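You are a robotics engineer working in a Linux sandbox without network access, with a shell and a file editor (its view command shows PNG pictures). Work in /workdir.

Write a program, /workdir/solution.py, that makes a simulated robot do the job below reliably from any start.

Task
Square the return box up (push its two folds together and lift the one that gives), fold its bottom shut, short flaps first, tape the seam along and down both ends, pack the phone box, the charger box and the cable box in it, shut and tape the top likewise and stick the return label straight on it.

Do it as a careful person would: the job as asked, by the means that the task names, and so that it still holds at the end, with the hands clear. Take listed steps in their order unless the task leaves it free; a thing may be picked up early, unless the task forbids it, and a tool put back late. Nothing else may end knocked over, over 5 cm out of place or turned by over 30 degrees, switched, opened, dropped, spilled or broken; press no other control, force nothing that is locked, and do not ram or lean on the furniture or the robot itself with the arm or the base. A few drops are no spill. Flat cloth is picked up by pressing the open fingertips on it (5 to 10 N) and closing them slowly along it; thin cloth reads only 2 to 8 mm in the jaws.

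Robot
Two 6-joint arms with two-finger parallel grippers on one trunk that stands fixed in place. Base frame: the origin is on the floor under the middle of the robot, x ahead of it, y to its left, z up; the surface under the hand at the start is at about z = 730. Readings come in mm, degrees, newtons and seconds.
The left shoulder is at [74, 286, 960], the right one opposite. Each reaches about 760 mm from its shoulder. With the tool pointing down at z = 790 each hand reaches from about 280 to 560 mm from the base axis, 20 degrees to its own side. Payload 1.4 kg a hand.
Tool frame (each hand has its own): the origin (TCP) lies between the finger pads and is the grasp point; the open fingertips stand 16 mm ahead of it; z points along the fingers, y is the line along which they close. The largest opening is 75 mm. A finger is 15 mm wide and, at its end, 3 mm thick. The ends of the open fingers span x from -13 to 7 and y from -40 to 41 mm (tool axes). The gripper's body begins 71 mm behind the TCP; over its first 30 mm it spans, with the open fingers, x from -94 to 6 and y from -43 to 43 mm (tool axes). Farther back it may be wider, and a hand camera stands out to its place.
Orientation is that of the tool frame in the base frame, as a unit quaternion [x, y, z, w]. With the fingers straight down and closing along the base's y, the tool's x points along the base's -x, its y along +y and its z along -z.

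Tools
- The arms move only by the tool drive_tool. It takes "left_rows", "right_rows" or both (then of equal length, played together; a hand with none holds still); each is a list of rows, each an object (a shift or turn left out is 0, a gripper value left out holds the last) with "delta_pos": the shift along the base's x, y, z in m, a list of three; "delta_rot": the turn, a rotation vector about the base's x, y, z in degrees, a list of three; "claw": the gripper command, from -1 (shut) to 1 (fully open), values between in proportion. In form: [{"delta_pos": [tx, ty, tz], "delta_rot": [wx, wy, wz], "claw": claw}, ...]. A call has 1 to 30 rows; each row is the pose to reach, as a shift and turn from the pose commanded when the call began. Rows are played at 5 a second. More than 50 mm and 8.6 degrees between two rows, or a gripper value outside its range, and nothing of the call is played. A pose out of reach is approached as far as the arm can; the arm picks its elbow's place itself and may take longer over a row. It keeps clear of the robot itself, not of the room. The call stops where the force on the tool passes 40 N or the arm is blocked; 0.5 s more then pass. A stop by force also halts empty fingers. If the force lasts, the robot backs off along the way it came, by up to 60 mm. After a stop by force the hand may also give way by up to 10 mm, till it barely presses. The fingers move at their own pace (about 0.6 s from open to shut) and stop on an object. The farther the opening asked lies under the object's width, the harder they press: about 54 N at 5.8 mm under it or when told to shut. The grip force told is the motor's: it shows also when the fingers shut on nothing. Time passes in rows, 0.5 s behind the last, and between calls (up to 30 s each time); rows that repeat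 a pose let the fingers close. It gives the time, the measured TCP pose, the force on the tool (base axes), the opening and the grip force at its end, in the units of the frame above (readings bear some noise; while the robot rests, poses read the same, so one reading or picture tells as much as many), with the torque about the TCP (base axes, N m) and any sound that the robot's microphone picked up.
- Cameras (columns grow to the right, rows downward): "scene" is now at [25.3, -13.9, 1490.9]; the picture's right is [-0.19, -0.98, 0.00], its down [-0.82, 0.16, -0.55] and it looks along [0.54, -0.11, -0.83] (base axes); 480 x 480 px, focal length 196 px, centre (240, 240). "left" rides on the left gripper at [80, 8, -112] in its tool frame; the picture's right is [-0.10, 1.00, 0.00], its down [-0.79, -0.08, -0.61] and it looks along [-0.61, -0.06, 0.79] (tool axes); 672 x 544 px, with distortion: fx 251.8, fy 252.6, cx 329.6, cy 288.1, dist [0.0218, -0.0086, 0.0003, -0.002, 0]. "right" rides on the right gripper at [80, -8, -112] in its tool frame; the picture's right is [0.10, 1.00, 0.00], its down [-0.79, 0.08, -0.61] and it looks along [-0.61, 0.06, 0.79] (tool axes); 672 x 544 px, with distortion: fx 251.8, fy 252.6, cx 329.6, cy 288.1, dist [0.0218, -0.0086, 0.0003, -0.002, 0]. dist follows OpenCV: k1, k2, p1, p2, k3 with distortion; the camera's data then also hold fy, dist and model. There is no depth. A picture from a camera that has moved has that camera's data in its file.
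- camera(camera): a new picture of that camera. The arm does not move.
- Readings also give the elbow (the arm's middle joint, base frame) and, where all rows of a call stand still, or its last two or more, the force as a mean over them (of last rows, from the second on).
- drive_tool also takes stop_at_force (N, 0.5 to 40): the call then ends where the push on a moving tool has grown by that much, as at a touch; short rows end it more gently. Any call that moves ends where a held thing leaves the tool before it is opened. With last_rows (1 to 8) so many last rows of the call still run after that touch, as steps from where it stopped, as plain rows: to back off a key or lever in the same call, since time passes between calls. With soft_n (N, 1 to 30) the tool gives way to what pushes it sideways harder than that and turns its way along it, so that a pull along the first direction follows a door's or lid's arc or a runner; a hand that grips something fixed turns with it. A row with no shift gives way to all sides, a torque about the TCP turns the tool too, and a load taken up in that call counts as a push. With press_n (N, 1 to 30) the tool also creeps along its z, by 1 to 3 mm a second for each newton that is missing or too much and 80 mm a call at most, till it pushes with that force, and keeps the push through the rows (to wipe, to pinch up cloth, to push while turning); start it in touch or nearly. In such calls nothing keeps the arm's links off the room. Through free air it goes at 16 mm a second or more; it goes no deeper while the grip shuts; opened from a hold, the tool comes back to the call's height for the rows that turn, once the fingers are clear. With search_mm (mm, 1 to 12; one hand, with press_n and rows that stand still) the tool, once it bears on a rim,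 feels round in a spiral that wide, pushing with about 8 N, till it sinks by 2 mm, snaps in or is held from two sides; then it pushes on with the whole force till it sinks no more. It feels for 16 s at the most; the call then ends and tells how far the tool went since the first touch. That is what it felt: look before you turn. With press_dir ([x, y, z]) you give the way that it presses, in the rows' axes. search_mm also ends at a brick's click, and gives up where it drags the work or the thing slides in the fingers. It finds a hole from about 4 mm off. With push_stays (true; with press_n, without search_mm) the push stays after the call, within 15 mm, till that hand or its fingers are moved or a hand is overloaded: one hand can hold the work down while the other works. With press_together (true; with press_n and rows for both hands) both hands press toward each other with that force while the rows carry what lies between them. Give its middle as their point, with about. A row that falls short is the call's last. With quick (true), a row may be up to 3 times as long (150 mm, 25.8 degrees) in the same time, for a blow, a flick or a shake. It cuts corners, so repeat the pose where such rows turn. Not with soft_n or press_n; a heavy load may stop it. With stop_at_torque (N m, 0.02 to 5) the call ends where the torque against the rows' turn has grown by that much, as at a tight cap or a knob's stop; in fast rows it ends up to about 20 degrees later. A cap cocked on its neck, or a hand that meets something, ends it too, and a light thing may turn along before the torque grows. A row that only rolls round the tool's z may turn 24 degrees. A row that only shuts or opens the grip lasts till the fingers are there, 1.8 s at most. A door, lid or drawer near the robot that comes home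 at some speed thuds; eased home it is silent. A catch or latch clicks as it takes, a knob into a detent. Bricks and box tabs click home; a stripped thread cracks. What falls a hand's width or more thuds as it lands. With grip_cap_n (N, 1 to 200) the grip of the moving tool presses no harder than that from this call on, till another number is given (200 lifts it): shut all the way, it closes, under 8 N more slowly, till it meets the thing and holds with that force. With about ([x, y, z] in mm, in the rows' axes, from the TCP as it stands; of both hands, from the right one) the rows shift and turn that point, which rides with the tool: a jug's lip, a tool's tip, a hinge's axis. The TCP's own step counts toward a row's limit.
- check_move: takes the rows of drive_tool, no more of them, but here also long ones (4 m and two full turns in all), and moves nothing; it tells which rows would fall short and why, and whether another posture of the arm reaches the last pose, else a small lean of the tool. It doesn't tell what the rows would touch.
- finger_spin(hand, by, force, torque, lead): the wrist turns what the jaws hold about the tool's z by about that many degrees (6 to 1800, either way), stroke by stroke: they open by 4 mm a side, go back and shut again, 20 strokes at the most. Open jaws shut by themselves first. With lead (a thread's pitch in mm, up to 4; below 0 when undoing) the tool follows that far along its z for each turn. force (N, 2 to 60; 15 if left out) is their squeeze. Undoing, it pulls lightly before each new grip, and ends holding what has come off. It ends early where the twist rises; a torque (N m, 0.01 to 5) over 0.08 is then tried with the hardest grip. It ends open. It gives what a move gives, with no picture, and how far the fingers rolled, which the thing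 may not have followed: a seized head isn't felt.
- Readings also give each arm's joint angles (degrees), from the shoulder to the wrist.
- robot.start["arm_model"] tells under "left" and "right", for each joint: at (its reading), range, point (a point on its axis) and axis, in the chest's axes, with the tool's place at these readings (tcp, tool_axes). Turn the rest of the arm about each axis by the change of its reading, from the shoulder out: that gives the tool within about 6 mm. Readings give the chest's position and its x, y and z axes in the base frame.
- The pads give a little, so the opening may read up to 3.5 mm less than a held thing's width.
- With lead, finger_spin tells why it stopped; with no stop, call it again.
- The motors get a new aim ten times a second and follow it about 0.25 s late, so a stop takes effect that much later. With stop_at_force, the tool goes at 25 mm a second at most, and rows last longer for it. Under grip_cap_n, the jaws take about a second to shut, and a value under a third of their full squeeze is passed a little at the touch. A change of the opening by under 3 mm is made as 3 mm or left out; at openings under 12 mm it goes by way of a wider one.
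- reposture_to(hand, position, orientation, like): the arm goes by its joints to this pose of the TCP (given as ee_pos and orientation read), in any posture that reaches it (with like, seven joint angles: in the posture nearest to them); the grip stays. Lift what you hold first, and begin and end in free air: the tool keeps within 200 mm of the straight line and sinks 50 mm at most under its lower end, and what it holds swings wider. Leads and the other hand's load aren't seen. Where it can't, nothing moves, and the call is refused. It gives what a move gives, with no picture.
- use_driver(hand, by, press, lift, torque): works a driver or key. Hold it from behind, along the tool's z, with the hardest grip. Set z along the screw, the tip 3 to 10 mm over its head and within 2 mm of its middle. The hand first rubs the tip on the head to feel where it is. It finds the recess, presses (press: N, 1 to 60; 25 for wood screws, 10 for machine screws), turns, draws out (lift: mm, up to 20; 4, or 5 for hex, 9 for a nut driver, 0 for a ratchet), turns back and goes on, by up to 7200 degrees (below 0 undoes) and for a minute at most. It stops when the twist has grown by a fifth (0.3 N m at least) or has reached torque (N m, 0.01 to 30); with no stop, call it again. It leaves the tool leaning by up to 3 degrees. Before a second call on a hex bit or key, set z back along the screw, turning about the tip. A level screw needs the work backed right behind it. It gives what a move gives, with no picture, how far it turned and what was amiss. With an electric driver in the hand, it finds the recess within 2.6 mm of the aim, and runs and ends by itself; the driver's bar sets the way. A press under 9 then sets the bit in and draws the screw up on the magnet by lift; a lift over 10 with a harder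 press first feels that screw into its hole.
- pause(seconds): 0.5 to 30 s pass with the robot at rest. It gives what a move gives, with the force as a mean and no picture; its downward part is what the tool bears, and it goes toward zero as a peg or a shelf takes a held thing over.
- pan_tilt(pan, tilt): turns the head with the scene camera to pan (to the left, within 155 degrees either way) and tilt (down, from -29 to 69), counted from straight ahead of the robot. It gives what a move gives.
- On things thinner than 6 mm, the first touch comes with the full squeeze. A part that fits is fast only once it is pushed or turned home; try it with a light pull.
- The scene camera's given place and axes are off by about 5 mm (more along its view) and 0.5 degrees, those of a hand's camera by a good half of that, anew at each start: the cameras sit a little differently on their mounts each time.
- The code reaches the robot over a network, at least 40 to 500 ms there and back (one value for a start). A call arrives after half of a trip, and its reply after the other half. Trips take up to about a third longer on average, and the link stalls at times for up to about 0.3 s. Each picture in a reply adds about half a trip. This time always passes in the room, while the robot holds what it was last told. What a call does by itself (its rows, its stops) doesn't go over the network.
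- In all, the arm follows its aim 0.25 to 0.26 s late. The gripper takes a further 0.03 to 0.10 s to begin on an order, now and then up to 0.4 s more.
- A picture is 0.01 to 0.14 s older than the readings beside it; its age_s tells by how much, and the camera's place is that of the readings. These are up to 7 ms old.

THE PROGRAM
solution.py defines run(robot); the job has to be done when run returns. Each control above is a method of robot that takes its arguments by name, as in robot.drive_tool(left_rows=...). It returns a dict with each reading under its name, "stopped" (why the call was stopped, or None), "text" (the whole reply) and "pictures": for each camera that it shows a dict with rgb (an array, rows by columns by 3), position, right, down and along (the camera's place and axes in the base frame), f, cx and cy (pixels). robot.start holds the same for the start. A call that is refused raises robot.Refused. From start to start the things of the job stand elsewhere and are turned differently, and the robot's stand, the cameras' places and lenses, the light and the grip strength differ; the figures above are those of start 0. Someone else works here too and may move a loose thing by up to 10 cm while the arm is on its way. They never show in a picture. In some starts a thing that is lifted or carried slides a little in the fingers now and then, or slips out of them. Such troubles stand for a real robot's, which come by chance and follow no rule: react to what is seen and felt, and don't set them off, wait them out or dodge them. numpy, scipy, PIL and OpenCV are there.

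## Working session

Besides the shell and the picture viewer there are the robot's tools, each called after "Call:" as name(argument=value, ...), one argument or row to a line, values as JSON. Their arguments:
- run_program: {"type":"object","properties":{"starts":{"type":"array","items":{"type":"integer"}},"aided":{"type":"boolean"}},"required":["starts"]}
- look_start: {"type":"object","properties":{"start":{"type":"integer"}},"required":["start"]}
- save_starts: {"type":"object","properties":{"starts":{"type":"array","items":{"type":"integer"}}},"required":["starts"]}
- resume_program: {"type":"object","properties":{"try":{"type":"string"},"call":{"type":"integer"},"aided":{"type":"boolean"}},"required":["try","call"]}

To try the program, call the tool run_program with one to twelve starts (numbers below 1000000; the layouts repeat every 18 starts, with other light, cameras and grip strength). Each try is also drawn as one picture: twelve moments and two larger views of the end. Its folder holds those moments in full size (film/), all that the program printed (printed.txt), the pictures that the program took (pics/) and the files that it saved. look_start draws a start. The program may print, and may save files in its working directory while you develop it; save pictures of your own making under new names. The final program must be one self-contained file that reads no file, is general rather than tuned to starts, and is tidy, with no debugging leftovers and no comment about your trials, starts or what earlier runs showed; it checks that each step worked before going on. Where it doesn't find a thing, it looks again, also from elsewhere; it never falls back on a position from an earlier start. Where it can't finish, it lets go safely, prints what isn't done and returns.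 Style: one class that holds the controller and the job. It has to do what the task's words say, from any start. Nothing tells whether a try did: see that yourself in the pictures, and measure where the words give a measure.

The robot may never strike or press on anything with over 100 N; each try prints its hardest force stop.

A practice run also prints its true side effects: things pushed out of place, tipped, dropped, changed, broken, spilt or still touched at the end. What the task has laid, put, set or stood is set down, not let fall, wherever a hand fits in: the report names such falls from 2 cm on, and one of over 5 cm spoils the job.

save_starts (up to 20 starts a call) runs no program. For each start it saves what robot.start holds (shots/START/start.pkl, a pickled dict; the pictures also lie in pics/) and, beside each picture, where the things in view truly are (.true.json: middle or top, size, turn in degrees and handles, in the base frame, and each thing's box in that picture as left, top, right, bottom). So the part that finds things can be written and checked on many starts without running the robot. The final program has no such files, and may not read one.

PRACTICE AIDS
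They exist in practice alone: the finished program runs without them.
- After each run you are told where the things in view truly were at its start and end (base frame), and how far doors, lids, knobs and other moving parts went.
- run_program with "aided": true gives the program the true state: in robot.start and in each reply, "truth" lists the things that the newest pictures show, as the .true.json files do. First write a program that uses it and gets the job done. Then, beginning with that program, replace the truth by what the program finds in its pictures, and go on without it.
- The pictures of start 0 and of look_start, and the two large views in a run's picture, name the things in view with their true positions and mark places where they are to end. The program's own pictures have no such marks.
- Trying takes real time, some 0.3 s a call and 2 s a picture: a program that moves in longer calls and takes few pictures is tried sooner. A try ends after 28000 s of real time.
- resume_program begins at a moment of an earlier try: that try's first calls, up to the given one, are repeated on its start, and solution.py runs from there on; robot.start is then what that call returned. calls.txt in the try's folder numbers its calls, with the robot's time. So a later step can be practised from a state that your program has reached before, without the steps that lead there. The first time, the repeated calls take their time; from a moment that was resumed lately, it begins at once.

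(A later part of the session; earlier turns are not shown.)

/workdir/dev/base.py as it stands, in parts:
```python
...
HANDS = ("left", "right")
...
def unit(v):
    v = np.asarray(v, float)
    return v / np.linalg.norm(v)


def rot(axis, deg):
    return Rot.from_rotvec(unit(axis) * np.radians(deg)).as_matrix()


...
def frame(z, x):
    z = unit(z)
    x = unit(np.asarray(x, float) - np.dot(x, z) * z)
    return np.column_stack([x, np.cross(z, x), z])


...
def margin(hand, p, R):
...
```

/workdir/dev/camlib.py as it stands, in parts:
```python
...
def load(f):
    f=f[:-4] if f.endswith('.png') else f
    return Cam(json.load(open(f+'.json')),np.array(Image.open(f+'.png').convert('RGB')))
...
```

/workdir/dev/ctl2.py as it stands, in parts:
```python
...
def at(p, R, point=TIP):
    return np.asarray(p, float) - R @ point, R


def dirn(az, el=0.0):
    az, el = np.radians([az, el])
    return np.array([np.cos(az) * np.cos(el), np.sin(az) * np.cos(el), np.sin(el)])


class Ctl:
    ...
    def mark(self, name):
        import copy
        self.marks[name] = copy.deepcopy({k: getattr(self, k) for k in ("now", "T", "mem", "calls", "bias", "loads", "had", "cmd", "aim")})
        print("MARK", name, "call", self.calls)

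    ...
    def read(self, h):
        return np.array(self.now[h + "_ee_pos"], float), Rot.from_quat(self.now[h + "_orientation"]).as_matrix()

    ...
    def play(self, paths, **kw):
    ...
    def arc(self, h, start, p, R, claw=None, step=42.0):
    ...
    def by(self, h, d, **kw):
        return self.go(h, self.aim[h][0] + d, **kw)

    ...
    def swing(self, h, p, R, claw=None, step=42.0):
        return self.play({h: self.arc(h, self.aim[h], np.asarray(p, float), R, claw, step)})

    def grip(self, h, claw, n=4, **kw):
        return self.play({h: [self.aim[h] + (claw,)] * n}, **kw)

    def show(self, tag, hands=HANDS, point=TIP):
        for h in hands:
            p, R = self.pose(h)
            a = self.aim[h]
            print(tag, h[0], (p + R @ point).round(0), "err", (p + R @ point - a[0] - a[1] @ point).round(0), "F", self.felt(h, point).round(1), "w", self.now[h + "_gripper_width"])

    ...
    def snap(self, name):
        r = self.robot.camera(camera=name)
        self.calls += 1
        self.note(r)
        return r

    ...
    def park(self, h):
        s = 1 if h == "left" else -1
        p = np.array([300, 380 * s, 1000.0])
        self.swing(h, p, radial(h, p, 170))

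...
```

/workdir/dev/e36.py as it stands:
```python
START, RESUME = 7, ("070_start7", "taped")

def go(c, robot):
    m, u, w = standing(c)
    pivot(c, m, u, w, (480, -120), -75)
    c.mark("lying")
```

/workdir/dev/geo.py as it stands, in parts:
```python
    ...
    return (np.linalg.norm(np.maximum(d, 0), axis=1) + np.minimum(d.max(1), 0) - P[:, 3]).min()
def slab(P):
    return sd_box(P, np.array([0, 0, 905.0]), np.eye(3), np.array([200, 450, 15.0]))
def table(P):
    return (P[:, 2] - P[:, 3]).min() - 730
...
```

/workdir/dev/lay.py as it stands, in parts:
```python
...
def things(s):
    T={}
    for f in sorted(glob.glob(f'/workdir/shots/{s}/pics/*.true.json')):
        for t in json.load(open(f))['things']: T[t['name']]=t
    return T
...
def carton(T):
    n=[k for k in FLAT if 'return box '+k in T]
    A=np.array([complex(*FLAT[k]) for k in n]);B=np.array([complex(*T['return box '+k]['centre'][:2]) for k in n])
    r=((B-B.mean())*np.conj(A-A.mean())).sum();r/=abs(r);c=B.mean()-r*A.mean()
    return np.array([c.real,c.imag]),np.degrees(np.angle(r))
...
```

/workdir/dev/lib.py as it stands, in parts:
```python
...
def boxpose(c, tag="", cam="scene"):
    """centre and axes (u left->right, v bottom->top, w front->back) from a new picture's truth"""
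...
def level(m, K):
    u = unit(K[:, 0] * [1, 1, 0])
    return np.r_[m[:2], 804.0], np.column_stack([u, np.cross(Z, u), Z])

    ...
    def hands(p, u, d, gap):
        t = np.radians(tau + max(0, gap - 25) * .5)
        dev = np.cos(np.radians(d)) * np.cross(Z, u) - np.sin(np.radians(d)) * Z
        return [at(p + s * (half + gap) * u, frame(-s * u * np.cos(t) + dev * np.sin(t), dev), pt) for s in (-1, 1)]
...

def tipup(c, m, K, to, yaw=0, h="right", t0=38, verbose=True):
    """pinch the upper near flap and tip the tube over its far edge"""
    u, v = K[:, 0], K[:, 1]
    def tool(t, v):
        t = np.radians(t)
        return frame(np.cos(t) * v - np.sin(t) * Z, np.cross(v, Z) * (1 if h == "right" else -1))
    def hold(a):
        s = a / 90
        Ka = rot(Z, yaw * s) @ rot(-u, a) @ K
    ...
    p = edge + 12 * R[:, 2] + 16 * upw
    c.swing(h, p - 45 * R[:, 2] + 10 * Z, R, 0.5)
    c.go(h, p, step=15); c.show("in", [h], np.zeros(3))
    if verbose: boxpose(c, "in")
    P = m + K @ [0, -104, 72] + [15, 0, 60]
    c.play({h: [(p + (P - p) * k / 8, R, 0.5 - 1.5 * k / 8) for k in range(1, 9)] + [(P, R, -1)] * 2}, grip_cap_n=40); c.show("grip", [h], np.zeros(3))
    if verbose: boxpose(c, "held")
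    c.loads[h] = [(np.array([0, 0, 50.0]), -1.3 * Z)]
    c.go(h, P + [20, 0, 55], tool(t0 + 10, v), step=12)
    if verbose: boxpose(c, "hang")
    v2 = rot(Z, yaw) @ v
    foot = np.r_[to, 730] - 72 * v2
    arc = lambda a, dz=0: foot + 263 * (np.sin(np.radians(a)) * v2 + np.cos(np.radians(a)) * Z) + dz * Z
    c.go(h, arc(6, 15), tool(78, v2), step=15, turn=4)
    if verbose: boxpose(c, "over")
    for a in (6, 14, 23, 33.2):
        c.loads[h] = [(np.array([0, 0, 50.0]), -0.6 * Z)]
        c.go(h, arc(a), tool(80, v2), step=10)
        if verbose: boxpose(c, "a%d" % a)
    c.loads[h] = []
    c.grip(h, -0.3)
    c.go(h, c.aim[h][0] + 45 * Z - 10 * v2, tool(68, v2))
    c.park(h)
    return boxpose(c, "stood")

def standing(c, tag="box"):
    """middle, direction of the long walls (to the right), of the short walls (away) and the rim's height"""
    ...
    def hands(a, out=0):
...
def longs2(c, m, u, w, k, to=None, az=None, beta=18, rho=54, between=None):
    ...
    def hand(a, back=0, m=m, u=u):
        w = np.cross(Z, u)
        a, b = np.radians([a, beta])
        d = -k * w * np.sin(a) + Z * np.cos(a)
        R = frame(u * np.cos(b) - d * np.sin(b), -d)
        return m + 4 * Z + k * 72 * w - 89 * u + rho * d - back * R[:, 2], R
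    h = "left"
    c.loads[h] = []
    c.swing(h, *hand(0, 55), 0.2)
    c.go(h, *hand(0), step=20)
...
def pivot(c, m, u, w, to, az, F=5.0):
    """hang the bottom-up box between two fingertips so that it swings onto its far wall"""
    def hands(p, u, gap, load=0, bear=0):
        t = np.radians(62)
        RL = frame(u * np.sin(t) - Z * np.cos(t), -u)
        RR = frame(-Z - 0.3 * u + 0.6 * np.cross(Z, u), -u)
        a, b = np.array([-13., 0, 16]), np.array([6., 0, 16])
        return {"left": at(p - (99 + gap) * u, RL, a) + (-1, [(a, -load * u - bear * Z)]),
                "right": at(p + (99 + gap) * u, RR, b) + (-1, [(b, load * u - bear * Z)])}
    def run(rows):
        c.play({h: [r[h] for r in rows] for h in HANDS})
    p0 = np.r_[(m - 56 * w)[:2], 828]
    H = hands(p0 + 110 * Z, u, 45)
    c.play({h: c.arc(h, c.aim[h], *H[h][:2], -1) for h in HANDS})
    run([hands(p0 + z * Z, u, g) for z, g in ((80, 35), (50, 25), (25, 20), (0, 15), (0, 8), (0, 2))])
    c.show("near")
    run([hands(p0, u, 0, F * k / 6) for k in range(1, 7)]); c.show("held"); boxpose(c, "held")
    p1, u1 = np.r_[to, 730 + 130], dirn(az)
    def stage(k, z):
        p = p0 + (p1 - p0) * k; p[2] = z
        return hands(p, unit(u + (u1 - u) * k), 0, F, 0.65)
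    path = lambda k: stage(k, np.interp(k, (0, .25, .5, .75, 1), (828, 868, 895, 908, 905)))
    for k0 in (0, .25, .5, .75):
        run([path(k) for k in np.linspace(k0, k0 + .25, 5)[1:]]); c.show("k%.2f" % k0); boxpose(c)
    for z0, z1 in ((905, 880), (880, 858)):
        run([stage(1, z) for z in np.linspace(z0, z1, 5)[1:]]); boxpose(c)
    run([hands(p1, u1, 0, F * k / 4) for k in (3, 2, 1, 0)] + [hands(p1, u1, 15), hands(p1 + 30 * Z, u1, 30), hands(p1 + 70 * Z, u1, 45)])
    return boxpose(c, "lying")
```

Call:
resume_program(
  try="070_start7",
  call=202,
  aided=true,
)

```text
start 7: the program ran to its end; ended at 402 s after 31 calls; force stops 0; side effects: none; picture: runs/073_start7/film.png
truly, at the start (base frame, mm): return box middle [505.0, -211.0, 732.0], turned -106.0 degrees; phone box middle [645.0, 193.0, 745.0], turned 156.0 degrees; return box inside top [467.0, -199.0, 803.0], turned -106.0 degrees; charger box middle [359.0, 53.0, 747.0], turned -37.0 degrees; cable box middle [525.0, 16.0, 743.0], turned -146.0 degrees; return label middle [647.0, 22.0, 805.0], turned -92.0 degrees; return box front bottom flap middle [427.0, -188.0, 732.0], turned to 0.0 degrees (shut 90.0, open 0.0); return box left bottom flap middle [438.0, -165.0, 738.0], turned to 0.0 degrees (shut 90.0, open 0.0); return box back bottom flap middle [388.0, -322.0, 741.0], turned to 0.0 degrees (shut 90.0, open 0.0); return box left wall middle [512.0, -187.0, 738.0], turned to 2.0 degrees (shut 90.0, open 0.0); return box back wall middle [466.0, -345.0, 741.0], turned to 178.0 degrees (shut 90.0, open 0.0); return box left top flap middle [587.0, -209.0, 738.0], turned to 0.0 degrees (shut 90.0, open 0.0); return box front top flap middle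 [583.0, -234.0, 732.0], turned to 0.0 degrees (shut 90.0, open 0.0); return box back top flap middle [544.0, -368.0, 741.0], turned to 0.0 degrees (shut 90.0, open 0.0); label feeder middle [673.0, 21.0, 767.0], turned -92.0 degrees
truly, at the end (base frame, mm): return box middle [377.0, -189.0, 846.0], turned -57.0 degrees; phone box middle [645.0, 193.0, 745.0], turned 156.0 degrees; return box inside top [437.0, -150.0, 886.0], turned -57.0 degrees; charger box middle [302.0, 298.0, 747.0], turned 0.0 degrees; cable box middle [503.0, 304.0, 743.0], turned 89.0 degrees; return label middle [647.0, 22.0, 805.0], turned -92.0 degrees; return box right wall middle [490.0, -231.0, 846.0], turned to 89.9 degrees (shut 90.0, open 0.0); return box left wall middle [384.0, -69.0, 846.0], turned to 89.9 degrees (shut 90.0, open 0.0); return box left top flap middle [384.0, -69.0, 769.0], turned to 0.0 degrees (shut 90.0, open 0.0); return box right bottom flap middle [471.0, -201.0, 888.0], turned to 89.8 degrees (shut 90.0, open 0.0); return box right top flap middle [490.0, -231.0, 769.0], turned to 0.1 degrees (shut 90.0, open 0.0); return box left bottom flap middle [403.0, -99.0, 888.0], turned to 89.8 degrees (shut 90.0, open 0.0); return box front bottom flap middle [407.0, -170.0, 892.0], turned to 90.1 degrees (shut 90.0, open 0.0); return box front top flap middle [377.0, -189.0, 765.0], turned to 0.6 degrees (shut 90.0, open 0.0); return box back bottom flap middle [467.0, -130.0, 892.0], turned to 90.0 degrees (shut 90.0, open 0.0); return box back wall middle [497.0, -110.0, 846.0], turned to 90.1 degrees (shut 90.0, open 0.0)
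truly, parts that move: return box front bottom flap turns from 90 (shut) to 0 (open) degrees: 0 at the start, 0 to 90.2 on the way, 90.1 at the end; return box left bottom flap turns from 90 (shut) to 0 (open) degrees: 0 at the start, 0 to 89.9 on the way, 89.8 at the end; return box back bottom flap turns from 90 (shut) to 0 (open) degrees: 0 at the start, 0 to 90.2 on the way, 90 at the end; return box left wall turns from 90 (shut) to 0 (open) degrees: 2 at the start, 2 to 89.9 on the way, 89.9 at the end; return box back wall turns from 90 (shut) to 0 (open) degrees: 178 at the start, 90.1 to 178 on the way, 90.1 at the end; return box left top flap turns from 90 (shut) to 0 (open) degrees: 0 at the start, 0 to 0 on the way, 0 at the end; return box front top flap turns from 90 (shut) to 0 (open) degrees: 0 at the start, 0 to 0.7 on the way, 0.6 at the end; return box back top flap turns from 90 (shut) to 0 (open) degrees: 0 at the start, 0 to 0 on the way, 0 at the end
box #203 [ 452. -168.  846.] u az -57 el 0 v [-0. -0. -1.] walls 90 90 90 bot lrfb 90 90 90 90 top ? 0 1 ?
{'t': 62, 'cl': -0.3}
held [ 448. -163.  846.] [-0. -0. -1.] l [-89.  -1. -39.] [-7.4  0.5  1. ] r [ 97.   6. -40.] [ 5.5  0.3 -0.1]
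up [ 448. -164.  846.] [-0. -0. -1.] l [-89. -22. -39.] [-3.3  0.7 -1.6] r [ 96. -16. -40.] [ 5.4  0.7 -1.1]
off [ 448. -164.  846.] [-0. -0. -1.] l [-110.   11.  -40.] [ 2.8  0.5 -2.7] r [117.   5. -38.] [-0.1  0.4  0.1]
{'t': 72}
held [ 444. -161.  846.] [-0. -0. -1.] l [-90.  -1. -40.] [-6.8  0.7  0.4] r [ 96.   6. -38.] [ 5.6 -0.   0.3]
up [ 447. -159.  858.] [-0.12 -0.04 -0.99] l [-90.  -3. -41.] [-4.   0.6 -1.1] r [ 96.  -3. -44.] [ 5.3  0.4 -0.9]
off [ 443. -162.  846.] [-0. -0. -1.] l [-109.   10.  -38.] [ 2.9  0.8 -2. ] r [119.   6. -34.] [ 0.1  0.7 -0. ]
{'t': 82}
held [ 439. -159.  846.] [-0. -0. -1.] l [-91.   0. -41.] [-5.4  0.6 -0.7] r [ 96.   6. -38.] [5.6 0.1 0.1]
up [ 442. -156.  856.] [-0.11 -0.06 -0.99] l [-90.  -1. -42.] [-1.6  0.8 -3.2] r [ 97.  -3. -45.] [ 5.6  0.9 -1. ]
off [ 439. -157.  846.] [-0. -0. -1.] l [-108.   12.  -41.] [ 3.3  0.8 -3. ] r [120.   5. -36.] [-0.1  0.7 -0.3]
{'t': 82, 'cl': -0.3, 'cr': -0.5}
held [ 437. -151.  846.] [-0. -0. -1.] l [-90.   3. -42.] [-3.9  0.6 -2.3] r [ 97.   5. -43.] [ 5.5  0.2 -0.1]
up [ 438. -150.  862.] [-0.02  0.04 -1.  ] l [-91.   1. -42.] [-3.1  0.7 -2.6] r [ 96.  -4. -45.] [ 5.2  0.6 -1.3]
off [ 437. -150.  846.] [-0. -0. -1.] l [-107.   13.  -43.] [ 4.8  0.9 -4.1] r [121.   4. -39.] [-0.2  0.8 -0.3]
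```

```bash
cd /workdir/dev; python3 - <<'E'
s=open('lib.py').read()
i=s.index("        t = np.radians(62)\n        RL"); j=s.index("    def run(rows):\n        c.play({h: [r[h] for r in rows] for h in HANDS})\n    p0 = np.r_[(m - 56")
s=s[:i]+'''        w = np.cross(Z, u)
        t = np.radians(74)
        RL = frame(u * np.sin(t) - Z * np.cos(t), -u)
        RR = frame(unit(w - Z) - 0.7 * u, -w - Z + 0.15 * u)
        a, b = np.array([-11., 0, 16]), np.array([-3., 37.5 * np.sign(RR[:, 1] @ u), 16])
        return {"left": at(p - (99 + gap) * u, RL, a) + (-1, [(a, -load * u - bear * Z)]),
                "right": at(p + (99 + gap) * u - 1.2 * max(0, gap - 8) * unit(w - Z), RR, b) + (1, [(b, load * u - bear * Z)])}
'''+s[j:]
s=s.replace('''    H = hands(p0 + 110 * Z, u, 45)
    c.play({h: c.arc(h, c.aim[h], *H[h][:2], -1) for h in HANDS})
    run([hands(p0 + z * Z, u, g) for z, g in ((80, 35), (50, 25), (25, 20), (0, 15), (0, 8), (0, 2))])''','''    H = hands(p0 + 60 * Z, u, 55)
    c.play({h: c.arc(h, c.aim[h], *H[h][:3]) for h in HANDS})
    run([hands(p0 + z * Z, u, g) for z, g in ((40, 45), (20, 35), (0, 25), (0, 15), (0, 8), (0, 2))])''')
s=s.replace("p0 = np.r_[(m - 56 * w)[:2], 828]","p0 = np.r_[(m - 55 * w)[:2], 832]").replace("(828, 868, 895, 908, 905)","(832, 872, 899, 912, 909)").replace("((905, 880), (880, 858))","((909, 880), (880, 858))")
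open('lib.py','w').write(s)
s=open('geo.py').read()
s=s.replace("def slab(P):\n","def slab(P):\n    P = np.c_[P[:, :3], np.minimum(P[:, 3], 40)]\n")
open('geo.py','w').write(s)
E
./mk e36.py
```

```text
1 go:854 pivot:835 {'mr': 2}
2 go:854 pivot:836 {'slab': -25}
3 go:854 pivot:838 {'slab': -22}
4 go:854 pivot:845 {'slab': -5}
calls 10 OK
```

Call:
resume_program(
  try="070_start7",
  call=202,
  aided=true,
)

```text
start 7: the program ran to its end; ended at 385 s after 19 calls; force stops 0; side effects: none; picture: runs/074_start7/film.png
truly, at the start (base frame, mm): return box middle [505.0, -211.0, 732.0], turned -106.0 degrees; phone box middle [645.0, 193.0, 745.0], turned 156.0 degrees; return box inside top [467.0, -199.0, 803.0], turned -106.0 degrees; charger box middle [359.0, 53.0, 747.0], turned -37.0 degrees; cable box middle [525.0, 16.0, 743.0], turned -146.0 degrees; return label middle [647.0, 22.0, 805.0], turned -92.0 degrees; return box front bottom flap middle [427.0, -188.0, 732.0], turned to 0.0 degrees (shut 90.0, open 0.0); return box left bottom flap middle [438.0, -165.0, 738.0], turned to 0.0 degrees (shut 90.0, open 0.0); return box back bottom flap middle [388.0, -322.0, 741.0], turned to 0.0 degrees (shut 90.0, open 0.0); return box left wall middle [512.0, -187.0, 738.0], turned to 2.0 degrees (shut 90.0, open 0.0); return box back wall middle [466.0, -345.0, 741.0], turned to 178.0 degrees (shut 90.0, open 0.0); return box left top flap middle [587.0, -209.0, 738.0], turned to 0.0 degrees (shut 90.0, open 0.0); return box front top flap middle [583.0, -234.0, 732.0], turned to 0.0 degrees (shut 90.0, open 0.0); return box back top flap middle [544.0, -368.0, 741.0], turned to 0.0 degrees (shut 90.0, open 0.0); label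 feeder middle [673.0, 21.0, 767.0], turned -92.0 degrees
truly, at the end (base frame, mm): return box middle [494.0, -114.0, 875.0], turned -73.0 degrees; phone box middle [645.0, 193.0, 745.0], turned 156.0 degrees; charger box middle [302.0, 298.0, 747.0], turned 0.0 degrees; cable box middle [503.0, 304.0, 743.0], turned 89.0 degrees; return label middle [647.0, 22.0, 805.0], turned -92.0 degrees; return box left wall middle [466.0, -21.0, 803.0], turned to 89.9 degrees (shut 90.0, open 0.0); return box left top flap middle [392.0, -44.0, 803.0], turned to 0.0 degrees (shut 90.0, open 0.0); return box front top flap middle [416.0, -138.0, 875.0], turned to 0.8 degrees (shut 90.0, open 0.0); return box left bottom flap middle [516.0, -43.0, 804.0], turned to 89.8 degrees (shut 90.0, open 0.0); return box right top flap middle [449.0, -229.0, 804.0], turned to 0.1 degrees (shut 90.0, open 0.0); return box right wall middle [523.0, -206.0, 803.0], turned to 89.9 degrees (shut 90.0, open 0.0); return box right bottom flap middle [552.0, -160.0, 804.0], turned to 89.8 degrees (shut 90.0, open 0.0); return box back bottom flap middle [538.0, -100.0, 767.0], turned to 90.1 degrees (shut 90.0, open 0.0); return box back wall middle [494.0, -114.0, 732.0], turned to 90.1 degrees (shut 90.0, open 0.0); return box back top flap middle [416.0, -138.0, 732.0], turned to 1.1 degrees (shut 90.0, open 0.0); label feeder middle [673.0, 21.0, 767.0], turned -92.0 degrees
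truly, parts that move: return box front bottom flap turns from 90 (shut) to 0 (open) degrees: 0 at the start, 0 to 90.2 on the way, 90.1 at the end; return box left bottom flap turns from 90 (shut) to 0 (open) degrees: 0 at the start, 0 to 89.9 on the way, 89.8 at the end; return box back bottom flap turns from 90 (shut) to 0 (open) degrees: 0 at the start, 0 to 90.2 on the way, 90.1 at the end; return box left wall turns from 90 (shut) to 0 (open) degrees: 2 at the start, 2 to 89.9 on the way, 89.9 at the end; return box back wall turns from 90 (shut) to 0 (open) degrees: 178 at the start, 90.1 to 178 on the way, 90.1 at the end; return box left top flap turns from 90 (shut) to 0 (open) degrees: 0 at the start, 0 to 0 on the way, 0 at the end; return box front top flap turns from 90 (shut) to 0 (open) degrees: 0 at the start, 0 to 0.8 on the way, 0.8 at the end; return box back top flap turns from 90 (shut) to 0 (open) degrees: 0 at the start, 0 to 1.1 on the way, 1.1 at the end
box #203 [ 452. -168.  846.] u az -57 el 0 v [-0. -0. -1.] walls 90 90 90 bot lrfb 90 90 90 90 top ? 0 1 ?
near l [ 349. -112.  827.] err [0. 1. 2.] F [-0.8  2.3  1. ] w 0.0
near r [ 430. -268.  842.] err [-1. -1. -2.] F [-0.6 -0.  -0.3] w 74.7
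held l [ 353. -116.  832.] err [ 3. -2.  7.] F [-2.2  4.4  0.1] w 0.0
held r [ 424. -260.  845.] err [-6.  5. -0.] F [ 2.  -3.1 -0.5] w 75.0
held #207 [ 451. -164.  847.] u az -57 el 0 v [ 0. -0. -1.] walls 90 90 90 bot lrfb 90 90 90 90 top 0 0 0 ?
k0.00 l [377. -94. 870.] err [ 1. -4.  6.] F [ 0.2  1.4 -1. ] w 0.0
k0.00 r [ 438. -242.  884.] err [-4.  5. -1.] F [ 1.2 -3.5 -0.6] w 75.0
 #209 [ 471. -147.  865.] u az -60 el 1 v [-0.29 -0.18 -0.94] walls 90 90 90 bot lrfb 90 90 90 90 top 0 0 0 ?
k0.25 l [400. -70. 894.] err [-1. -3.  3.] F [-0.1  2.  -1.1] w 0.0
k0.25 r [ 453. -223.  914.] err [-2.  6.  2.] F [ 1.4 -3.5 -0.3] w 75.0
 #211 [ 451. -151.  838.] u az -64 el 1 v [-0.89 -0.44  0.07] walls 90 90 90 bot lrfb 90 90 90 90 top 0 0 1 1
k0.50 l [426. -47. 904.] err [-1. -3. -0.] F [ 0.5  1.3 -1.6] w 0.0
k0.50 r [ 467. -204.  927.] err [-2.  5.  2.] F [ 0.9 -3.9 -0. ] w 75.0
 #213 [ 471. -134.  850.] u az -68 el 2 v [-0.93 -0.37  0.06] walls 90 90 90 bot lrfb 90 90 90 90 top 0 0 1 1
k0.75 l [452. -25. 906.] err [-2. -2.  5.] F [-0.3  3.4 -0.3] w 0.0
k0.75 r [ 480. -186.  924.] err [-0.  5.  3.] F [ 0.3 -4.3  0.1] w 75.0
 #215 [ 490. -114.  850.] u az -72 el 1 v [-0.95 -0.3   0.05] walls 90 90 90 bot lrfb 90 90 90 90 top 0 0 1 1
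 #217 [ 492. -116.  824.] u az -72 el 3 v [-0.95 -0.3   0.04] walls 90 90 90 bot lrfb 90 90 90 90 top 0 0 1 1
 #219 [ 496. -114.  806.] u az -72 el 1 v [-0.95 -0.3   0.01] walls 90 90 90 bot lrfb 90 90 90 90 top 0 0 1 1
lying #221 [ 494. -114.  803.] u az -73 el 0 v [-0.96 -0.3  -0.  ] walls 90 90 90 bot lrfb 90 90 90 90 top 0 0 1 1
MARK lying call 221
```

```bash
cd /workdir/dev; cat lay.py | head -30; cat e7.py | sed -n 1,82p
```

```text
import json,glob,pickle,numpy as np,cv2
from PIL import Image
def things(s):
    T={}
    for f in sorted(glob.glob(f'/workdir/shots/{s}/pics/*.true.json')):
        for t in json.load(open(f))['things']: T[t['name']]=t
    return T
def rect(c,sz,yaw):
    a=np.radians(yaw);u=np.array([np.cos(a),np.sin(a)]);v=np.array([-u[1],u[0]])
    return np.array([np.array(c[:2])+i*u*sz[0]/2+j*v*sz[1]/2 for i,j in((1,1),(1,-1),(-1,-1),(-1,1))])
FLAT={'front bottom flap':(-70,-81),'front top flap':(-70,81),'left bottom flap':(-95,-77),'left top flap':(-95,77),'left wall':(-95,0),'back wall':(70,0),'back bottom flap':(70,-81),'back top flap':(70,81),'right wall':(95,0),'right bottom flap':(95,-77),'right top flap':(95,77)}
def carton(T):
    n=[k for k in FLAT if 'return box '+k in T]
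    A=np.array([complex(*FLAT[k]) for k in n]);B=np.array([complex(*T['return box '+k]['centre'][:2]) for k in n])
    r=((B-B.mean())*np.conj(A-A.mean())).sum();r/=abs(r);c=B.mean()-r*A.mean()
    return np.array([c.real,c.imag]),np.degrees(np.angle(r))
if __name__=='__main__':
    ims=[]
    for s in range(18):
        T=things(s); im=np.full((200,280,3),255,np.uint8); f=lambda P:np.c_[(450-P[:,1])/4.3,(950-P[:,0])/4.3].astype(np.int32)
        for v in range(200,900,100): cv2.line(im,(0,int((950-v)/4.3)),(280,int((950-v)/4.3)),(225,225,225))
        for v in range(-700,500,100): cv2.line(im,(int((450-v)/4.3),0),(int((450-v)/4.3),200),(225,225,225) if v else (150,150,150))
        for n,col in(('phone box',(90,90,90)),('charger box',(0,0,255)),('cable box',(255,140,0)),('label feeder',(0,0,0)),('return label',(255,0,255)),('red tape gun',(255,0,0)),('box leaflet',(0,160,0))):
            if n in T: cv2.polylines(im,[f(rect(T[n]['centre'],T[n]['size'],T[n]['yaw']))],True,col)
        c,yaw=carton(T);t=dict(yaw=round(yaw))
        cv2.polylines(im,[f(rect(c,[330,232],t['yaw']))],True,(140,80,20),2); cv2.putText(im,str(s),(3,14),0,.5,(0,0,0))
        im[-1]=0;im[:,-1]=0;ims.append(im)
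        print(s,c.round(),t['yaw'],*[(n[:7],T[n]['centre'][:2],T[n]['yaw']) for n in('return label','red tape gun') if n in T])
    Image.fromarray(np.vstack([np.hstack(ims[i:i+6]) for i in(0,6,12)])).save('/workdir/tmp/a.png')

START, RESUME = 7, None

def carry(c, h, name, to, yaw):
    t = c.T[name]
    p = np.array(t["centre"]); p[2] = 752
    tilt = 0 if name == "charger box" else 22
    R = max((frame(-Z, s * dirn(t["yaw"])) @ rot(Y, k * tilt) for s in (1, -1) for k in (1, -1)), key=lambda R: margin(h, p + 60 * Z, R))
    c.swing(h, p + 60 * Z, R, 1)
    c.go(h, p, step=25)
    c.grip(h, -1, 6, grip_cap_n=15); c.show(name, [h])
    c.go(h, p + 50 * Z)
    q = np.array([*to, 753])
    R2 = max((rot(Z, yaw - t["yaw"] + k) @ R for k in (0, 90, 180, 270)), key=lambda R: margin(h, q + 50 * Z, R))
    c.swing(h, q + 50 * Z, R2)
    c.go(h, q, step=15)
    c.grip(h, 1)
    c.go(h, q + 100 * Z)

def go(c, robot):
    c.park("right")
    carry(c, "left", "charger box", (300, 300), 0)
    carry(c, "left", "cable box", (500, 300), 0)
    c.state("cleared")
    m, u = flat(c)
    R = radial("right", m, 170)
    c.swing("right", *at(m + 60 * Z, R), -1)
    c.go("right", *at(m + 12 * Z, R), step=15)
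    c.loads["right"] = [(TIP, 4 * Z)]
    c.grip("right", None); c.show("press", ["right"])
    goal = np.array([400, -70, 730.0])
    c.go("right", *at(goal + 12 * Z, R), step=15); c.show("dragged", ["right"])
    c.loads["right"] = []
    c.by("right", 80 * Z)
    c.state("dragged")
    m, u = flat(c)
    P = lambda m, u, z: [at(m + s * 110 * u + z * Z, radial(h, m + s * 110 * u, 170)) for h, s in zip(HANDS, (-1, 1))]
    a, b = P(m, u, 60)
    c.play({"left": c.arc("left", c.aim["left"], *a, -1), "right": c.arc("right", c.aim["right"], *b, -1)})
    c.both(*P(m, u, 12), step=15)
    c.loads = {h: [(TIP, 4 * Z)] for h in HANDS}
    c.both(*P(m, u, 11), n=4); c.show("press")
    c.both(*P(goal, -Y, 11), step=8); c.show("turned")
    c.loads = {h: [] for h in HANDS}
    c.both(*P(goal, -Y, 70))
    c.state("turned")
    c.mark("flat")
    square(c)


def square(c):
    zl, zr = 2, 9
    m, u = flat(c)
    t = np.radians(58)
    RL = frame(-Z * np.cos(t) + u * np.sin(t), -X)
    t = np.radians(48)
    RR = frame(-Z * np.cos(t) - u * np.sin(t), -X)
    A, B, C = m - 165 * u, m + 25 * u + 4 * Z, m + 165 * u
    c.both(at(A - 20 * u + 60 * Z, RL), at(C + 20 * u + 60 * Z, RR), -1)
    c.both(at(A - 20 * u + zl * Z, RL), at(C + 20 * u + zr * Z, RR), step=15)
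    c.both(at(A - 2 * u + zl * Z, RL), at(C + 2 * u + zr * Z, RR), step=5); c.show("touch")
    def push(a, F):
        p = B + 140 * (u * np.cos(np.radians(a)) + Z * np.sin(np.radians(a)))
        d = unit(p - A - 4 * Z)
        c.loads = {"left": [(TIP, -F * (d @ u) * u)], "right": [(TIP, F * d)]}
        c.both(c.aim["left"], at(p, RR), step=10, n=3); c.show("a%d" % a, ["right"])
    push(2, 5)
    for a, F in ((12, 10), (15, 16), (30, 12), (50, 7), (70, 5), (90, 4), (110, 4)):
        push(a, F)
        c.state("a%d" % a)
    if c.T["left wall"]["now"] < 30: return
    c.mark("square")
    push(125, 4); c.state("a125"); c.show("", ["left"])
    c.snap("right"); c.snap("left")
    push(110, 2); c.state("a110")
    push(95, 0.5); c.state("a95")
    c.loads = {h: [] for h in HANDS}
    c.both((c.aim["left"][0] - 30 * u + 30 * Z, RL), (c.aim["right"][0] + 50 * u + 40 * Z, RR), step=10)
    c.state("free")
    wait(c, 10)
    c.state("later")
    c.mark("free")
```

```bash
cd /workdir/dev; python3 lay.py >/dev/null; python3 - <<'E'
from lay import *
for s in range(18):
    T=things(s); c,yaw=carton(T)
    o=[]
    for n in ('phone box','charger box','cable box','return label'):
        t=T[n]; p=np.array(t['centre'][:2]); d=p-[60,300]; r=np.hypot(*d); rr=np.hypot(*(p-[60,-300]))
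        rel=(t['yaw']-np.degrees(np.arctan2(d[1],d[0]))+90)%180-90
        o.append('%s (%d,%d) %d L%d/%d R%d'%(n[:2],*p,t['yaw'],r,rel,rr))
    print(s,c.round().astype(int),round(yaw),' | '.join(o))
E
```

```text
0 [ 536 -362] -90 ph (428,156) 108 L395/-50 R585 | ch (393,-133) 3 L546/55 R372 | ca (475,35) -9 L492/23 R533 | re (695,-27) -95 L714/-67 R691
1 [ 321 -227] -122 ph (478,89) -159 L468/47 R571 | ch (328,98) -152 L335/65 R479 | ca (525,236) -3 L469/4 R709 | re (622,25) -89 L625/-62 R649
2 [329 -70] -125 ph (421,278) -112 L361/71 R681 | ch (587,-27) -16 L620/15 R593 | ca (544,250) -77 L486/-71 R732 | re (682,88) -92 L657/-73 R733
3 [ 483 -280] -119 ph (564,112) -26 L537/-5 R650 | ch (406,-47) -159 L490/66 R428 | ca (563,-55) -8 L615/27 R559 | re (701,-34) -94 L722/-66 R694
4 [ 351 -142] -82 ph (506,110) 86 L484/-70 R605 | ch (549,-111) -92 L638/-51 R524 | ca (376,122) -51 L362/-21 R527 | re (632,188) -57 L582/-45 R751
5 [ 516 -327] -72 ph (298,-109) 94 L473/-26 R305 | ch (418,-69) -60 L514/-14 R426 | ca (571,-59) -82 L624/-46 R564 | re (655,-45) -90 L687/-59 R647
6 [ 411 -271] -94 ph (638,191) -12 L588/-1 R758 | ch (382,44) 104 L411/-37 R471 | ca (536,-25) -6 L576/28 R549 | re (661,28) -90 L659/-65 R684
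7 [ 486 -278] -106 ph (645,193) 156 L594/-13 R765 | ch (359,53) -37 L387/2 R462 | ca (525,16) -146 L544/65 R562 | re (647,22) -92 L649/-66 R669
8 [ 534 -296] -109 ph (513,165) 123 L472/-40 R649 | ch (379,-84) 116 L499/-13 R385 | ca (503,0) -99 L535/-64 R535 | re (650,-8) -107 L665/-79 R658
9 [ 474 -200] -95 ph (460,148) 1 L427/21 R600 | ch (629,312) -69 L569/-70 R835 | ca (613,15) 1 L622/28 R636 | re (598,151) -103 L558/-87 R702
10 [ 348 -335] -122 ph (496,140) -58 L464/-37 R619 | ch (420,-50) -134 L502/-89 R438 | ca (717,56) 158 L700/-1 R747 | re (626,-78) -107 L680/-73 R607
11 [ 447 -229] -98 ph (369,164) -58 L337/-34 R557 | ch (367,25) -164 L412/57 R447 | ca (557,23) 1 L568/30 R592 | re (681,8) -88 L686/-62 R693
12 [ 515 -313] -103 ph (406,109) 163 L395/11 R535 | ch (324,-121) 32 L496/89 R318 | ca (449,-18) 35 L502/74 R480 | re (642,12) -65 L649/-38 R660
13 [ 408 -272] -116 ph (330,81) 86 L347/-54 R466 | ch (511,97) 78 L494/-77 R600 | ca (626,123) 175 L593/12 R706 | re (676,16) -96 L678/-71 R692
14 [ 494 -273] -77 ph (526,166) 179 L484/15 R659 | ch (485,54) 13 L491/43 R553 | ca (318,-13) -121 L405/-70 R385 | re (625,-10) -90 L644/-61 R635
15 [ 450 -277] -172 ph (358,136) 39 L340/67 R528 | ch (371,-51) -147 L468/81 R398 | ca (502,-25) -99 L548/-62 R520 | re (607,43) -82 L604/-56 R645
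16 [ 381 -235] -113 ph (578,235) 169 L522/-3 R744 | ch (325,37) 95 L373/-40 R428 | ca (493,99) -61 L477/-36 R588 | re (649,60) -87 L636/-64 R690
17 [ 445 -300] -138 ph (686,121) 141 L651/-23 R754 | ch (473,154) -66 L438/-46 R613 | ca (412,-73) -89 L512/-42 R418 | re (660,-27) -92 L683/-63 R659
```

View /workdir/tmp/a.png

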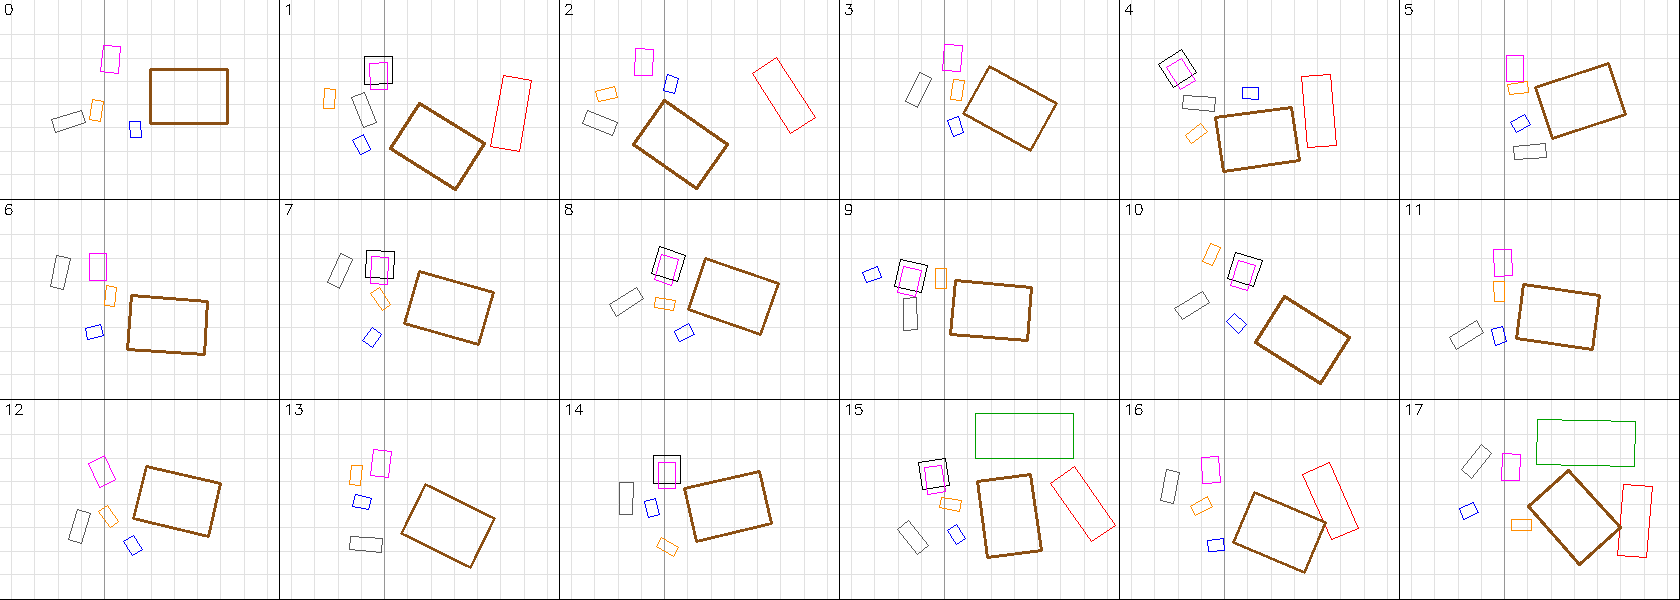

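```bash
cd /workdir/dev; python3 - <<'E'
s=open('lib.py').read()
s=s.replace('def tipup(c, m, K, to, yaw=0, h="right", t0=38, verbose=True):','def tipup(c, m, K, to, yaw=0, h="right", t0=38, verbose=True, deep=116):')
s=s.replace('''    arc = lambda a, dz=0: foot + 263 * (''','''    rad, end = np.hypot(144, 104 + deep), np.degrees(np.arctan2(144, 104 + deep))
    arc = lambda a, dz=0: foot + rad * (''')
s=s.replace("for a in (6, 14, 23, 33.2):","for a in np.linspace(6, end, 4):")
s=s.replace("    c.go(h, P + [20, 0, 55], tool(t0 + 10, v), step=12)","    c.go(h, P + [20, 0, 55 if deep > 100 else 25], tool(t0 + 10, v), step=12)")
s+='''

def pack(c, name, m, u, w):
    h = "left"
    t = c.T[name]
    k, pitch, off, a, b, floor = {"phone box": (0, 16, 24, 0, 0, 738), "charger box": (1, 0, 16, -29, -10, 768), "cable box": (1, 0, 22, 29, -5, 768)}[name]
    size = t["size"]
    def tool(x): return frame(-Z, x) @ rot(Y, pitch)
    def hand(p, x, z): return np.r_[(p + off * x)[:2], z + size[2] - 14 + 16 * np.cos(np.radians(pitch))], tool(x)
    p0 = np.array(t["centre"], float)
    x0 = max((s * dirn(t["yaw"]) for s in (1, -1)), key=lambda x: min(margin(h, *hand(p0, x, z)) for z in (730, 830)))
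    p1 = m + a * u + b * w
    x1 = -w if k else max((u, -u), key=lambda x: min(margin(h, *hand(p1, x, z)) for z in (740, 910)))
    c.swing(h, *hand(p0, x0, 790), 1)
    c.go(h, *hand(p0, x0, 730), step=20)
    c.grip(h, -1, 6, grip_cap_n=20); c.show(name, [h])
    c.go(h, *hand(p0, x0, 800))
    c.loads[h] = [(np.array([-off, 0, 0.]), -(2 if k == 0 else .8) * Z)]
    mid = unit(x0 + x1)
    c.swing(h, *hand(np.array([330, 190, 0.]), mid, 912))
    c.swing(h, *hand(p1, x1, 912)); c.show("over", [h]); c.snap(h)
    c.go(h, *hand(p1, x1, floor + 40), step=20); c.snap(h)
    c.go(h, *hand(p1, x1, floor + 3), step=10); c.show("in", [h])
    c.loads[h] = []
    c.grip(h, (size[1] + 8) / 37.5 - 1, 3)
    c.go(h, *hand(p1, x1, 905), step=25)
    c.snap(h)
    mm, K = boxpose(c, "packed")
    q = np.array(c.T[name]["centre"]) - np.r_[mm[:2], 738]
    print(name, "at", (np.array([u, w, Z]) @ q).round(0), c.T[name]["yaw"], c.T[name].get("tilt"))
'''
open('lib.py','w').write(s)
E
python3 - <<'E'
import json
for t in json.load(open('/workdir/shots/7/pics/000_scene.true.json'))['things']:
    if 'return box' not in t['name']: print(t)
E
cat > e38.py <<'E'
START, RESUME = 7, ("074_start7", "lying")

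def go(c, robot):
    m, K = level(*boxpose(c))
    c.go("left", c.aim["left"][0] + [0, 60, 80]); c.park("left")
    c.by("right", 60 * Z)
    az = np.degrees(np.arctan2(K[1, 0], K[0, 0]))
    tipup(c, m, K, (385, 20), -128 - az, deep=50)
    c.mark("upright")
E
./mk e38.py
```

```text
{'name': 'phone box', 'centre': [645.0, 193.0, 745.0], 'size': [138.0, 58.0, 30.0], 'yaw': 156.0, 'tilt': 0, 'foot_top_z': [730.0, 760.0], 'box': [185, 192, 211, 221]}
{'name': 'charger box', 'centre': [359.0, 53.0, 747.0], 'size': [70.0, 50.0, 34.0], 'yaw': -37.0, 'tilt': 0, 'foot_top_z': [730.0, 764.0], 'box': [216, 251, 237, 273]}
{'name': 'cable box', 'centre': [525.0, 16.0, 743.0], 'size': [85.0, 46.0, 26.0], 'yaw': -146.0, 'tilt': 0, 'foot_top_z': [730.0, 756.0], 'box': [227, 218, 246, 238]}
{'name': 'return label', 'centre': [647.0, 22.0, 805.0], 'size': [76.0, 114.0, 0.0], 'yaw': -92.0, 'tilt': 0, 'foot_top_z': [804.0, 806.0], 'box': [225, 187, 244, 207]}
{'name': 'label feeder', 'centre': [673.0, 21.0, 767.0], 'size': [120.0, 118.0, 75.0], 'yaw': -92.0, 'tilt': 0, 'foot_top_z': [730.0, 805.0], 'box': [221, 183, 249, 212]}

calls 7 le "/workdir/solution.py", line 888, in go
    tipup(c, m, K, (385, 20), -128 - az, deep=50)
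    ~~~~~^^^^^^^^^^^^^^^^^^^^^^^^^^^^^^^^^^^^^^^^
  File "/workdir/solution.py", line 480, in tipup
    c.go(h, arc(6, 15), tool(78, v2), step=15, turn=4)
    ~~~~^^^^^^^^^^^^^^^^^^^^^^^^^^^^^^^^^^^^^^^^^^^^^^
  File "/workdir/solution.py", line 272, in go
    return self.play({h: self.line(self.aim[h], p, R, claw, step, turn, n, about)}, **kw)
           ~~~~~~~~~^^^^^^^^^^^^^^^^^^^^^^^^^^^^^^^^^^^^^^^^^^^^^^^^^^^^^^^^^^^^^^^^^^^^^
  File "/workdir/solution.py", line 200, in play
    raise RuntimeError("out of reach %s %s %s" % (h, p, q))
RuntimeError: out of reach right [350.89  38.55 955.08] None
```

```bash
cd /workdir/dev; python3 - <<'E'
s=open('lib.py').read()
s=s.replace('verbose=True, deep=116):','verbose=True, deep=116, skew=0):')
s=s.replace('''np.cross(v, Z) * (1 if h == "right" else -1))
    def hold(a)''','''np.cross(v, Z) * (1 if h == "right" else -1)) @ rot(Y, -skew)
    def hold(a)''')
s=s.replace("    c.park(h)\n    return boxpose(c, \"stood\")","    c.go(h, c.aim[h][0] + [0, -150, 30]); c.park(h)\n    return boxpose(c, \"stood\")")
open('lib.py','w').write(s)
E
cat > e38.py <<'E'
START, RESUME = 7, ("074_start7", "lying")

def go(c, robot):
    m, K = level(*boxpose(c))
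    c.go("left", c.aim["left"][0] + [0, 60, 80]); c.park("left")
    c.by("right", 60 * Z)
    az = np.degrees(np.arctan2(K[1, 0], K[0, 0]))
    tipup(c, m, K, (380, 20), -125 - az, deep=50, skew=22)
    c.mark("upright")
    m, u, w = standing(c) if type(robot).__name__ != "Fake" else (np.array([380, 20, 820.]), dirn(-125), dirn(-35))
    for name in ("charger box", "cable box"):
        pass
    c.T["phone box"] = dict(c.T["phone box"])
E
./mk e38.py
```

```text
calls 16 OK
```

Call:
resume_program(
  try="074_start7",
  call=221,
  aided=true,
)

```text
start 7: the program ran to its end; ended at 423 s after 27 calls; force stops 0; side effects: none; picture: runs/075_start7/film.png
truly, at the start (base frame, mm): return box middle [505.0, -211.0, 732.0], turned -106.0 degrees; phone box middle [645.0, 193.0, 745.0], turned 156.0 degrees; return box inside top [467.0, -199.0, 803.0], turned -106.0 degrees; charger box middle [359.0, 53.0, 747.0], turned -37.0 degrees; cable box middle [525.0, 16.0, 743.0], turned -146.0 degrees; return label middle [647.0, 22.0, 805.0], turned -92.0 degrees; return box front bottom flap middle [427.0, -188.0, 732.0], turned to 0.0 degrees (shut 90.0, open 0.0); return box left bottom flap middle [438.0, -165.0, 738.0], turned to 0.0 degrees (shut 90.0, open 0.0); return box back bottom flap middle [388.0, -322.0, 741.0], turned to 0.0 degrees (shut 90.0, open 0.0); return box left wall middle [512.0, -187.0, 738.0], turned to 2.0 degrees (shut 90.0, open 0.0); return box back wall middle [466.0, -345.0, 741.0], turned to 178.0 degrees (shut 90.0, open 0.0); return box left top flap middle [587.0, -209.0, 738.0], turned to 0.0 degrees (shut 90.0, open 0.0); return box front top flap middle [583.0, -234.0, 732.0], turned to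 0.0 degrees (shut 90.0, open 0.0); return box back top flap middle [544.0, -368.0, 741.0], turned to 0.0 degrees (shut 90.0, open 0.0); label feeder middle [673.0, 21.0, 767.0], turned -92.0 degrees
truly, at the end (base frame, mm): return box middle [435.0, -16.0, 777.0], turned -125.0 degrees; phone box middle [645.0, 193.0, 745.0], turned 156.0 degrees; return box inside top [376.0, 26.0, 738.0], turned -125.0 degrees; charger box middle [302.0, 298.0, 747.0], turned 0.0 degrees; cable box middle [503.0, 304.0, 743.0], turned 89.0 degrees; return label middle [647.0, 22.0, 805.0], turned -92.0 degrees; red tape gun middle [401.0, -473.0, 759.0], turned 48.0 degrees; return box left top flap middle [432.0, 105.0, 855.0], turned to 0.0 degrees (shut 90.0, open 0.0); return box back top flap middle [318.0, 67.0, 859.0], turned to 1.1 degrees (shut 90.0, open 0.0); return box right top flap middle [320.0, -53.0, 855.0], turned to 0.1 degrees (shut 90.0, open 0.0); return box left wall middle [432.0, 105.0, 777.0], turned to 89.9 degrees (shut 90.0, open 0.0); return box back wall middle [317.0, 67.0, 778.0], turned to 90.1 degrees (shut 90.0, open 0.0); return box right wall middle [320.0, -53.0, 777.0], turned to 89.9 degrees (shut 90.0, open 0.0); return box front top flap middle [434.0, -15.0, 859.0], turned to 1.0 degrees (shut 90.0, open 0.0); return box left bottom flap middle [411.0, 76.0, 736.0], turned to 89.7 degrees (shut 90.0, open 0.0); return box back bottom flap middle [346.0, 47.0, 732.0], turned to 89.9 degrees (shut 90.0, open 0.0)
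truly, parts that move: return box front bottom flap turns from 90 (shut) to 0 (open) degrees: 0 at the start, 0 to 90.2 on the way, 90.1 at the end; return box left bottom flap turns from 90 (shut) to 0 (open) degrees: 0 at the start, 0 to 89.9 on the way, 89.7 at the end; return box back bottom flap turns from 90 (shut) to 0 (open) degrees: 0 at the start, 0 to 90.2 on the way, 89.9 at the end; return box left wall turns from 90 (shut) to 0 (open) degrees: 2 at the start, 2 to 89.9 on the way, 89.9 at the end; return box back wall turns from 90 (shut) to 0 (open) degrees: 178 at the start, 90.1 to 178 on the way, 90.1 at the end; return box left top flap turns from 90 (shut) to 0 (open) degrees: 0 at the start, 0 to 0 on the way, 0 at the end; return box front top flap turns from 90 (shut) to 0 (open) degrees: 0 at the start, -4.2 to 7.1 on the way, 1 at the end; return box back top flap turns from 90 (shut) to 0 (open) degrees: 0 at the start, 0 to 1.1 on the way, 1.1 at the end
 #222 [ 494. -114.  803.] u az -73 el 0 v [-0.96 -0.3  -0.  ] walls 90 90 90 bot lrfb 90 90 90 90 top 0 0 1 1
in r [ 398. -140.  879.] err [-2. -1. -1.] F [-3.8 -1.8  2.2] w 55.8
in #228 [ 494. -114.  803.] u az -73 el 0 v [-0.96 -0.3  -0.  ] walls 90 90 90 bot lrfb 90 90 90 90 top 0 0 1 1
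grip r [ 417. -142.  946.] err [ 7.  3. 10.] F [ 2.   0.7 -0.2] w 2.7
held #230 [ 480. -122.  816.] u az -73 el -0 v [-0.83 -0.26  0.49] walls 90 90 90 bot lrfb 90 90 90 90 top 0 0 -4 1
hang #232 [ 462. -134.  822.] u az -73 el 0 v [-0.67 -0.21  0.71] walls 90 90 90 bot lrfb 90 90 90 ? top 0 0 -2 1
over #234 [305.  74. 816.] u az -125 el -1 v [-0.22  0.13  0.97] walls 90 90 90 bot lrfb 90 90 90 ? top 0 0 -2 1
a6 #236 [298.  76. 801.] u az -125 el -1 v [-0.19  0.12  0.97] walls 90 90 90 bot lrfb 90 90 90 ? top 0 0 -2 1
a18 #238 [333.  53. 792.] u az -125 el -1 v [-0.18  0.11  0.98] walls 90 90 90 bot lrfb 90 90 90 ? top 0 0 -1 1
a30 #240 [356.  37. 784.] u az -125 el -1 v [-0.08  0.03  1.  ] walls 90 90 90 bot lrfb 90 90 90 ? top 0 0 4 1
a43 #242 [377.  25. 778.] u az -125 el -0 v [ 0.01 -0.01  1.  ] walls 90 90 90 bot lrfb 90 90 90 ? top 0 0 7 1
stood #247 [376.  26. 777.] u az -125 el -0 v [ 0. -0.  1.] walls 90 90 90 bot lrfb 90 ? ? 90 top 0 0 1 1
MARK upright call 247
box #248 [376.  26. 777.] u az -125 el -0 v [ 0. -0.  1.] walls 90 90 90 bot lrfb 90 ? ? 90 top 0 0 1 1
```

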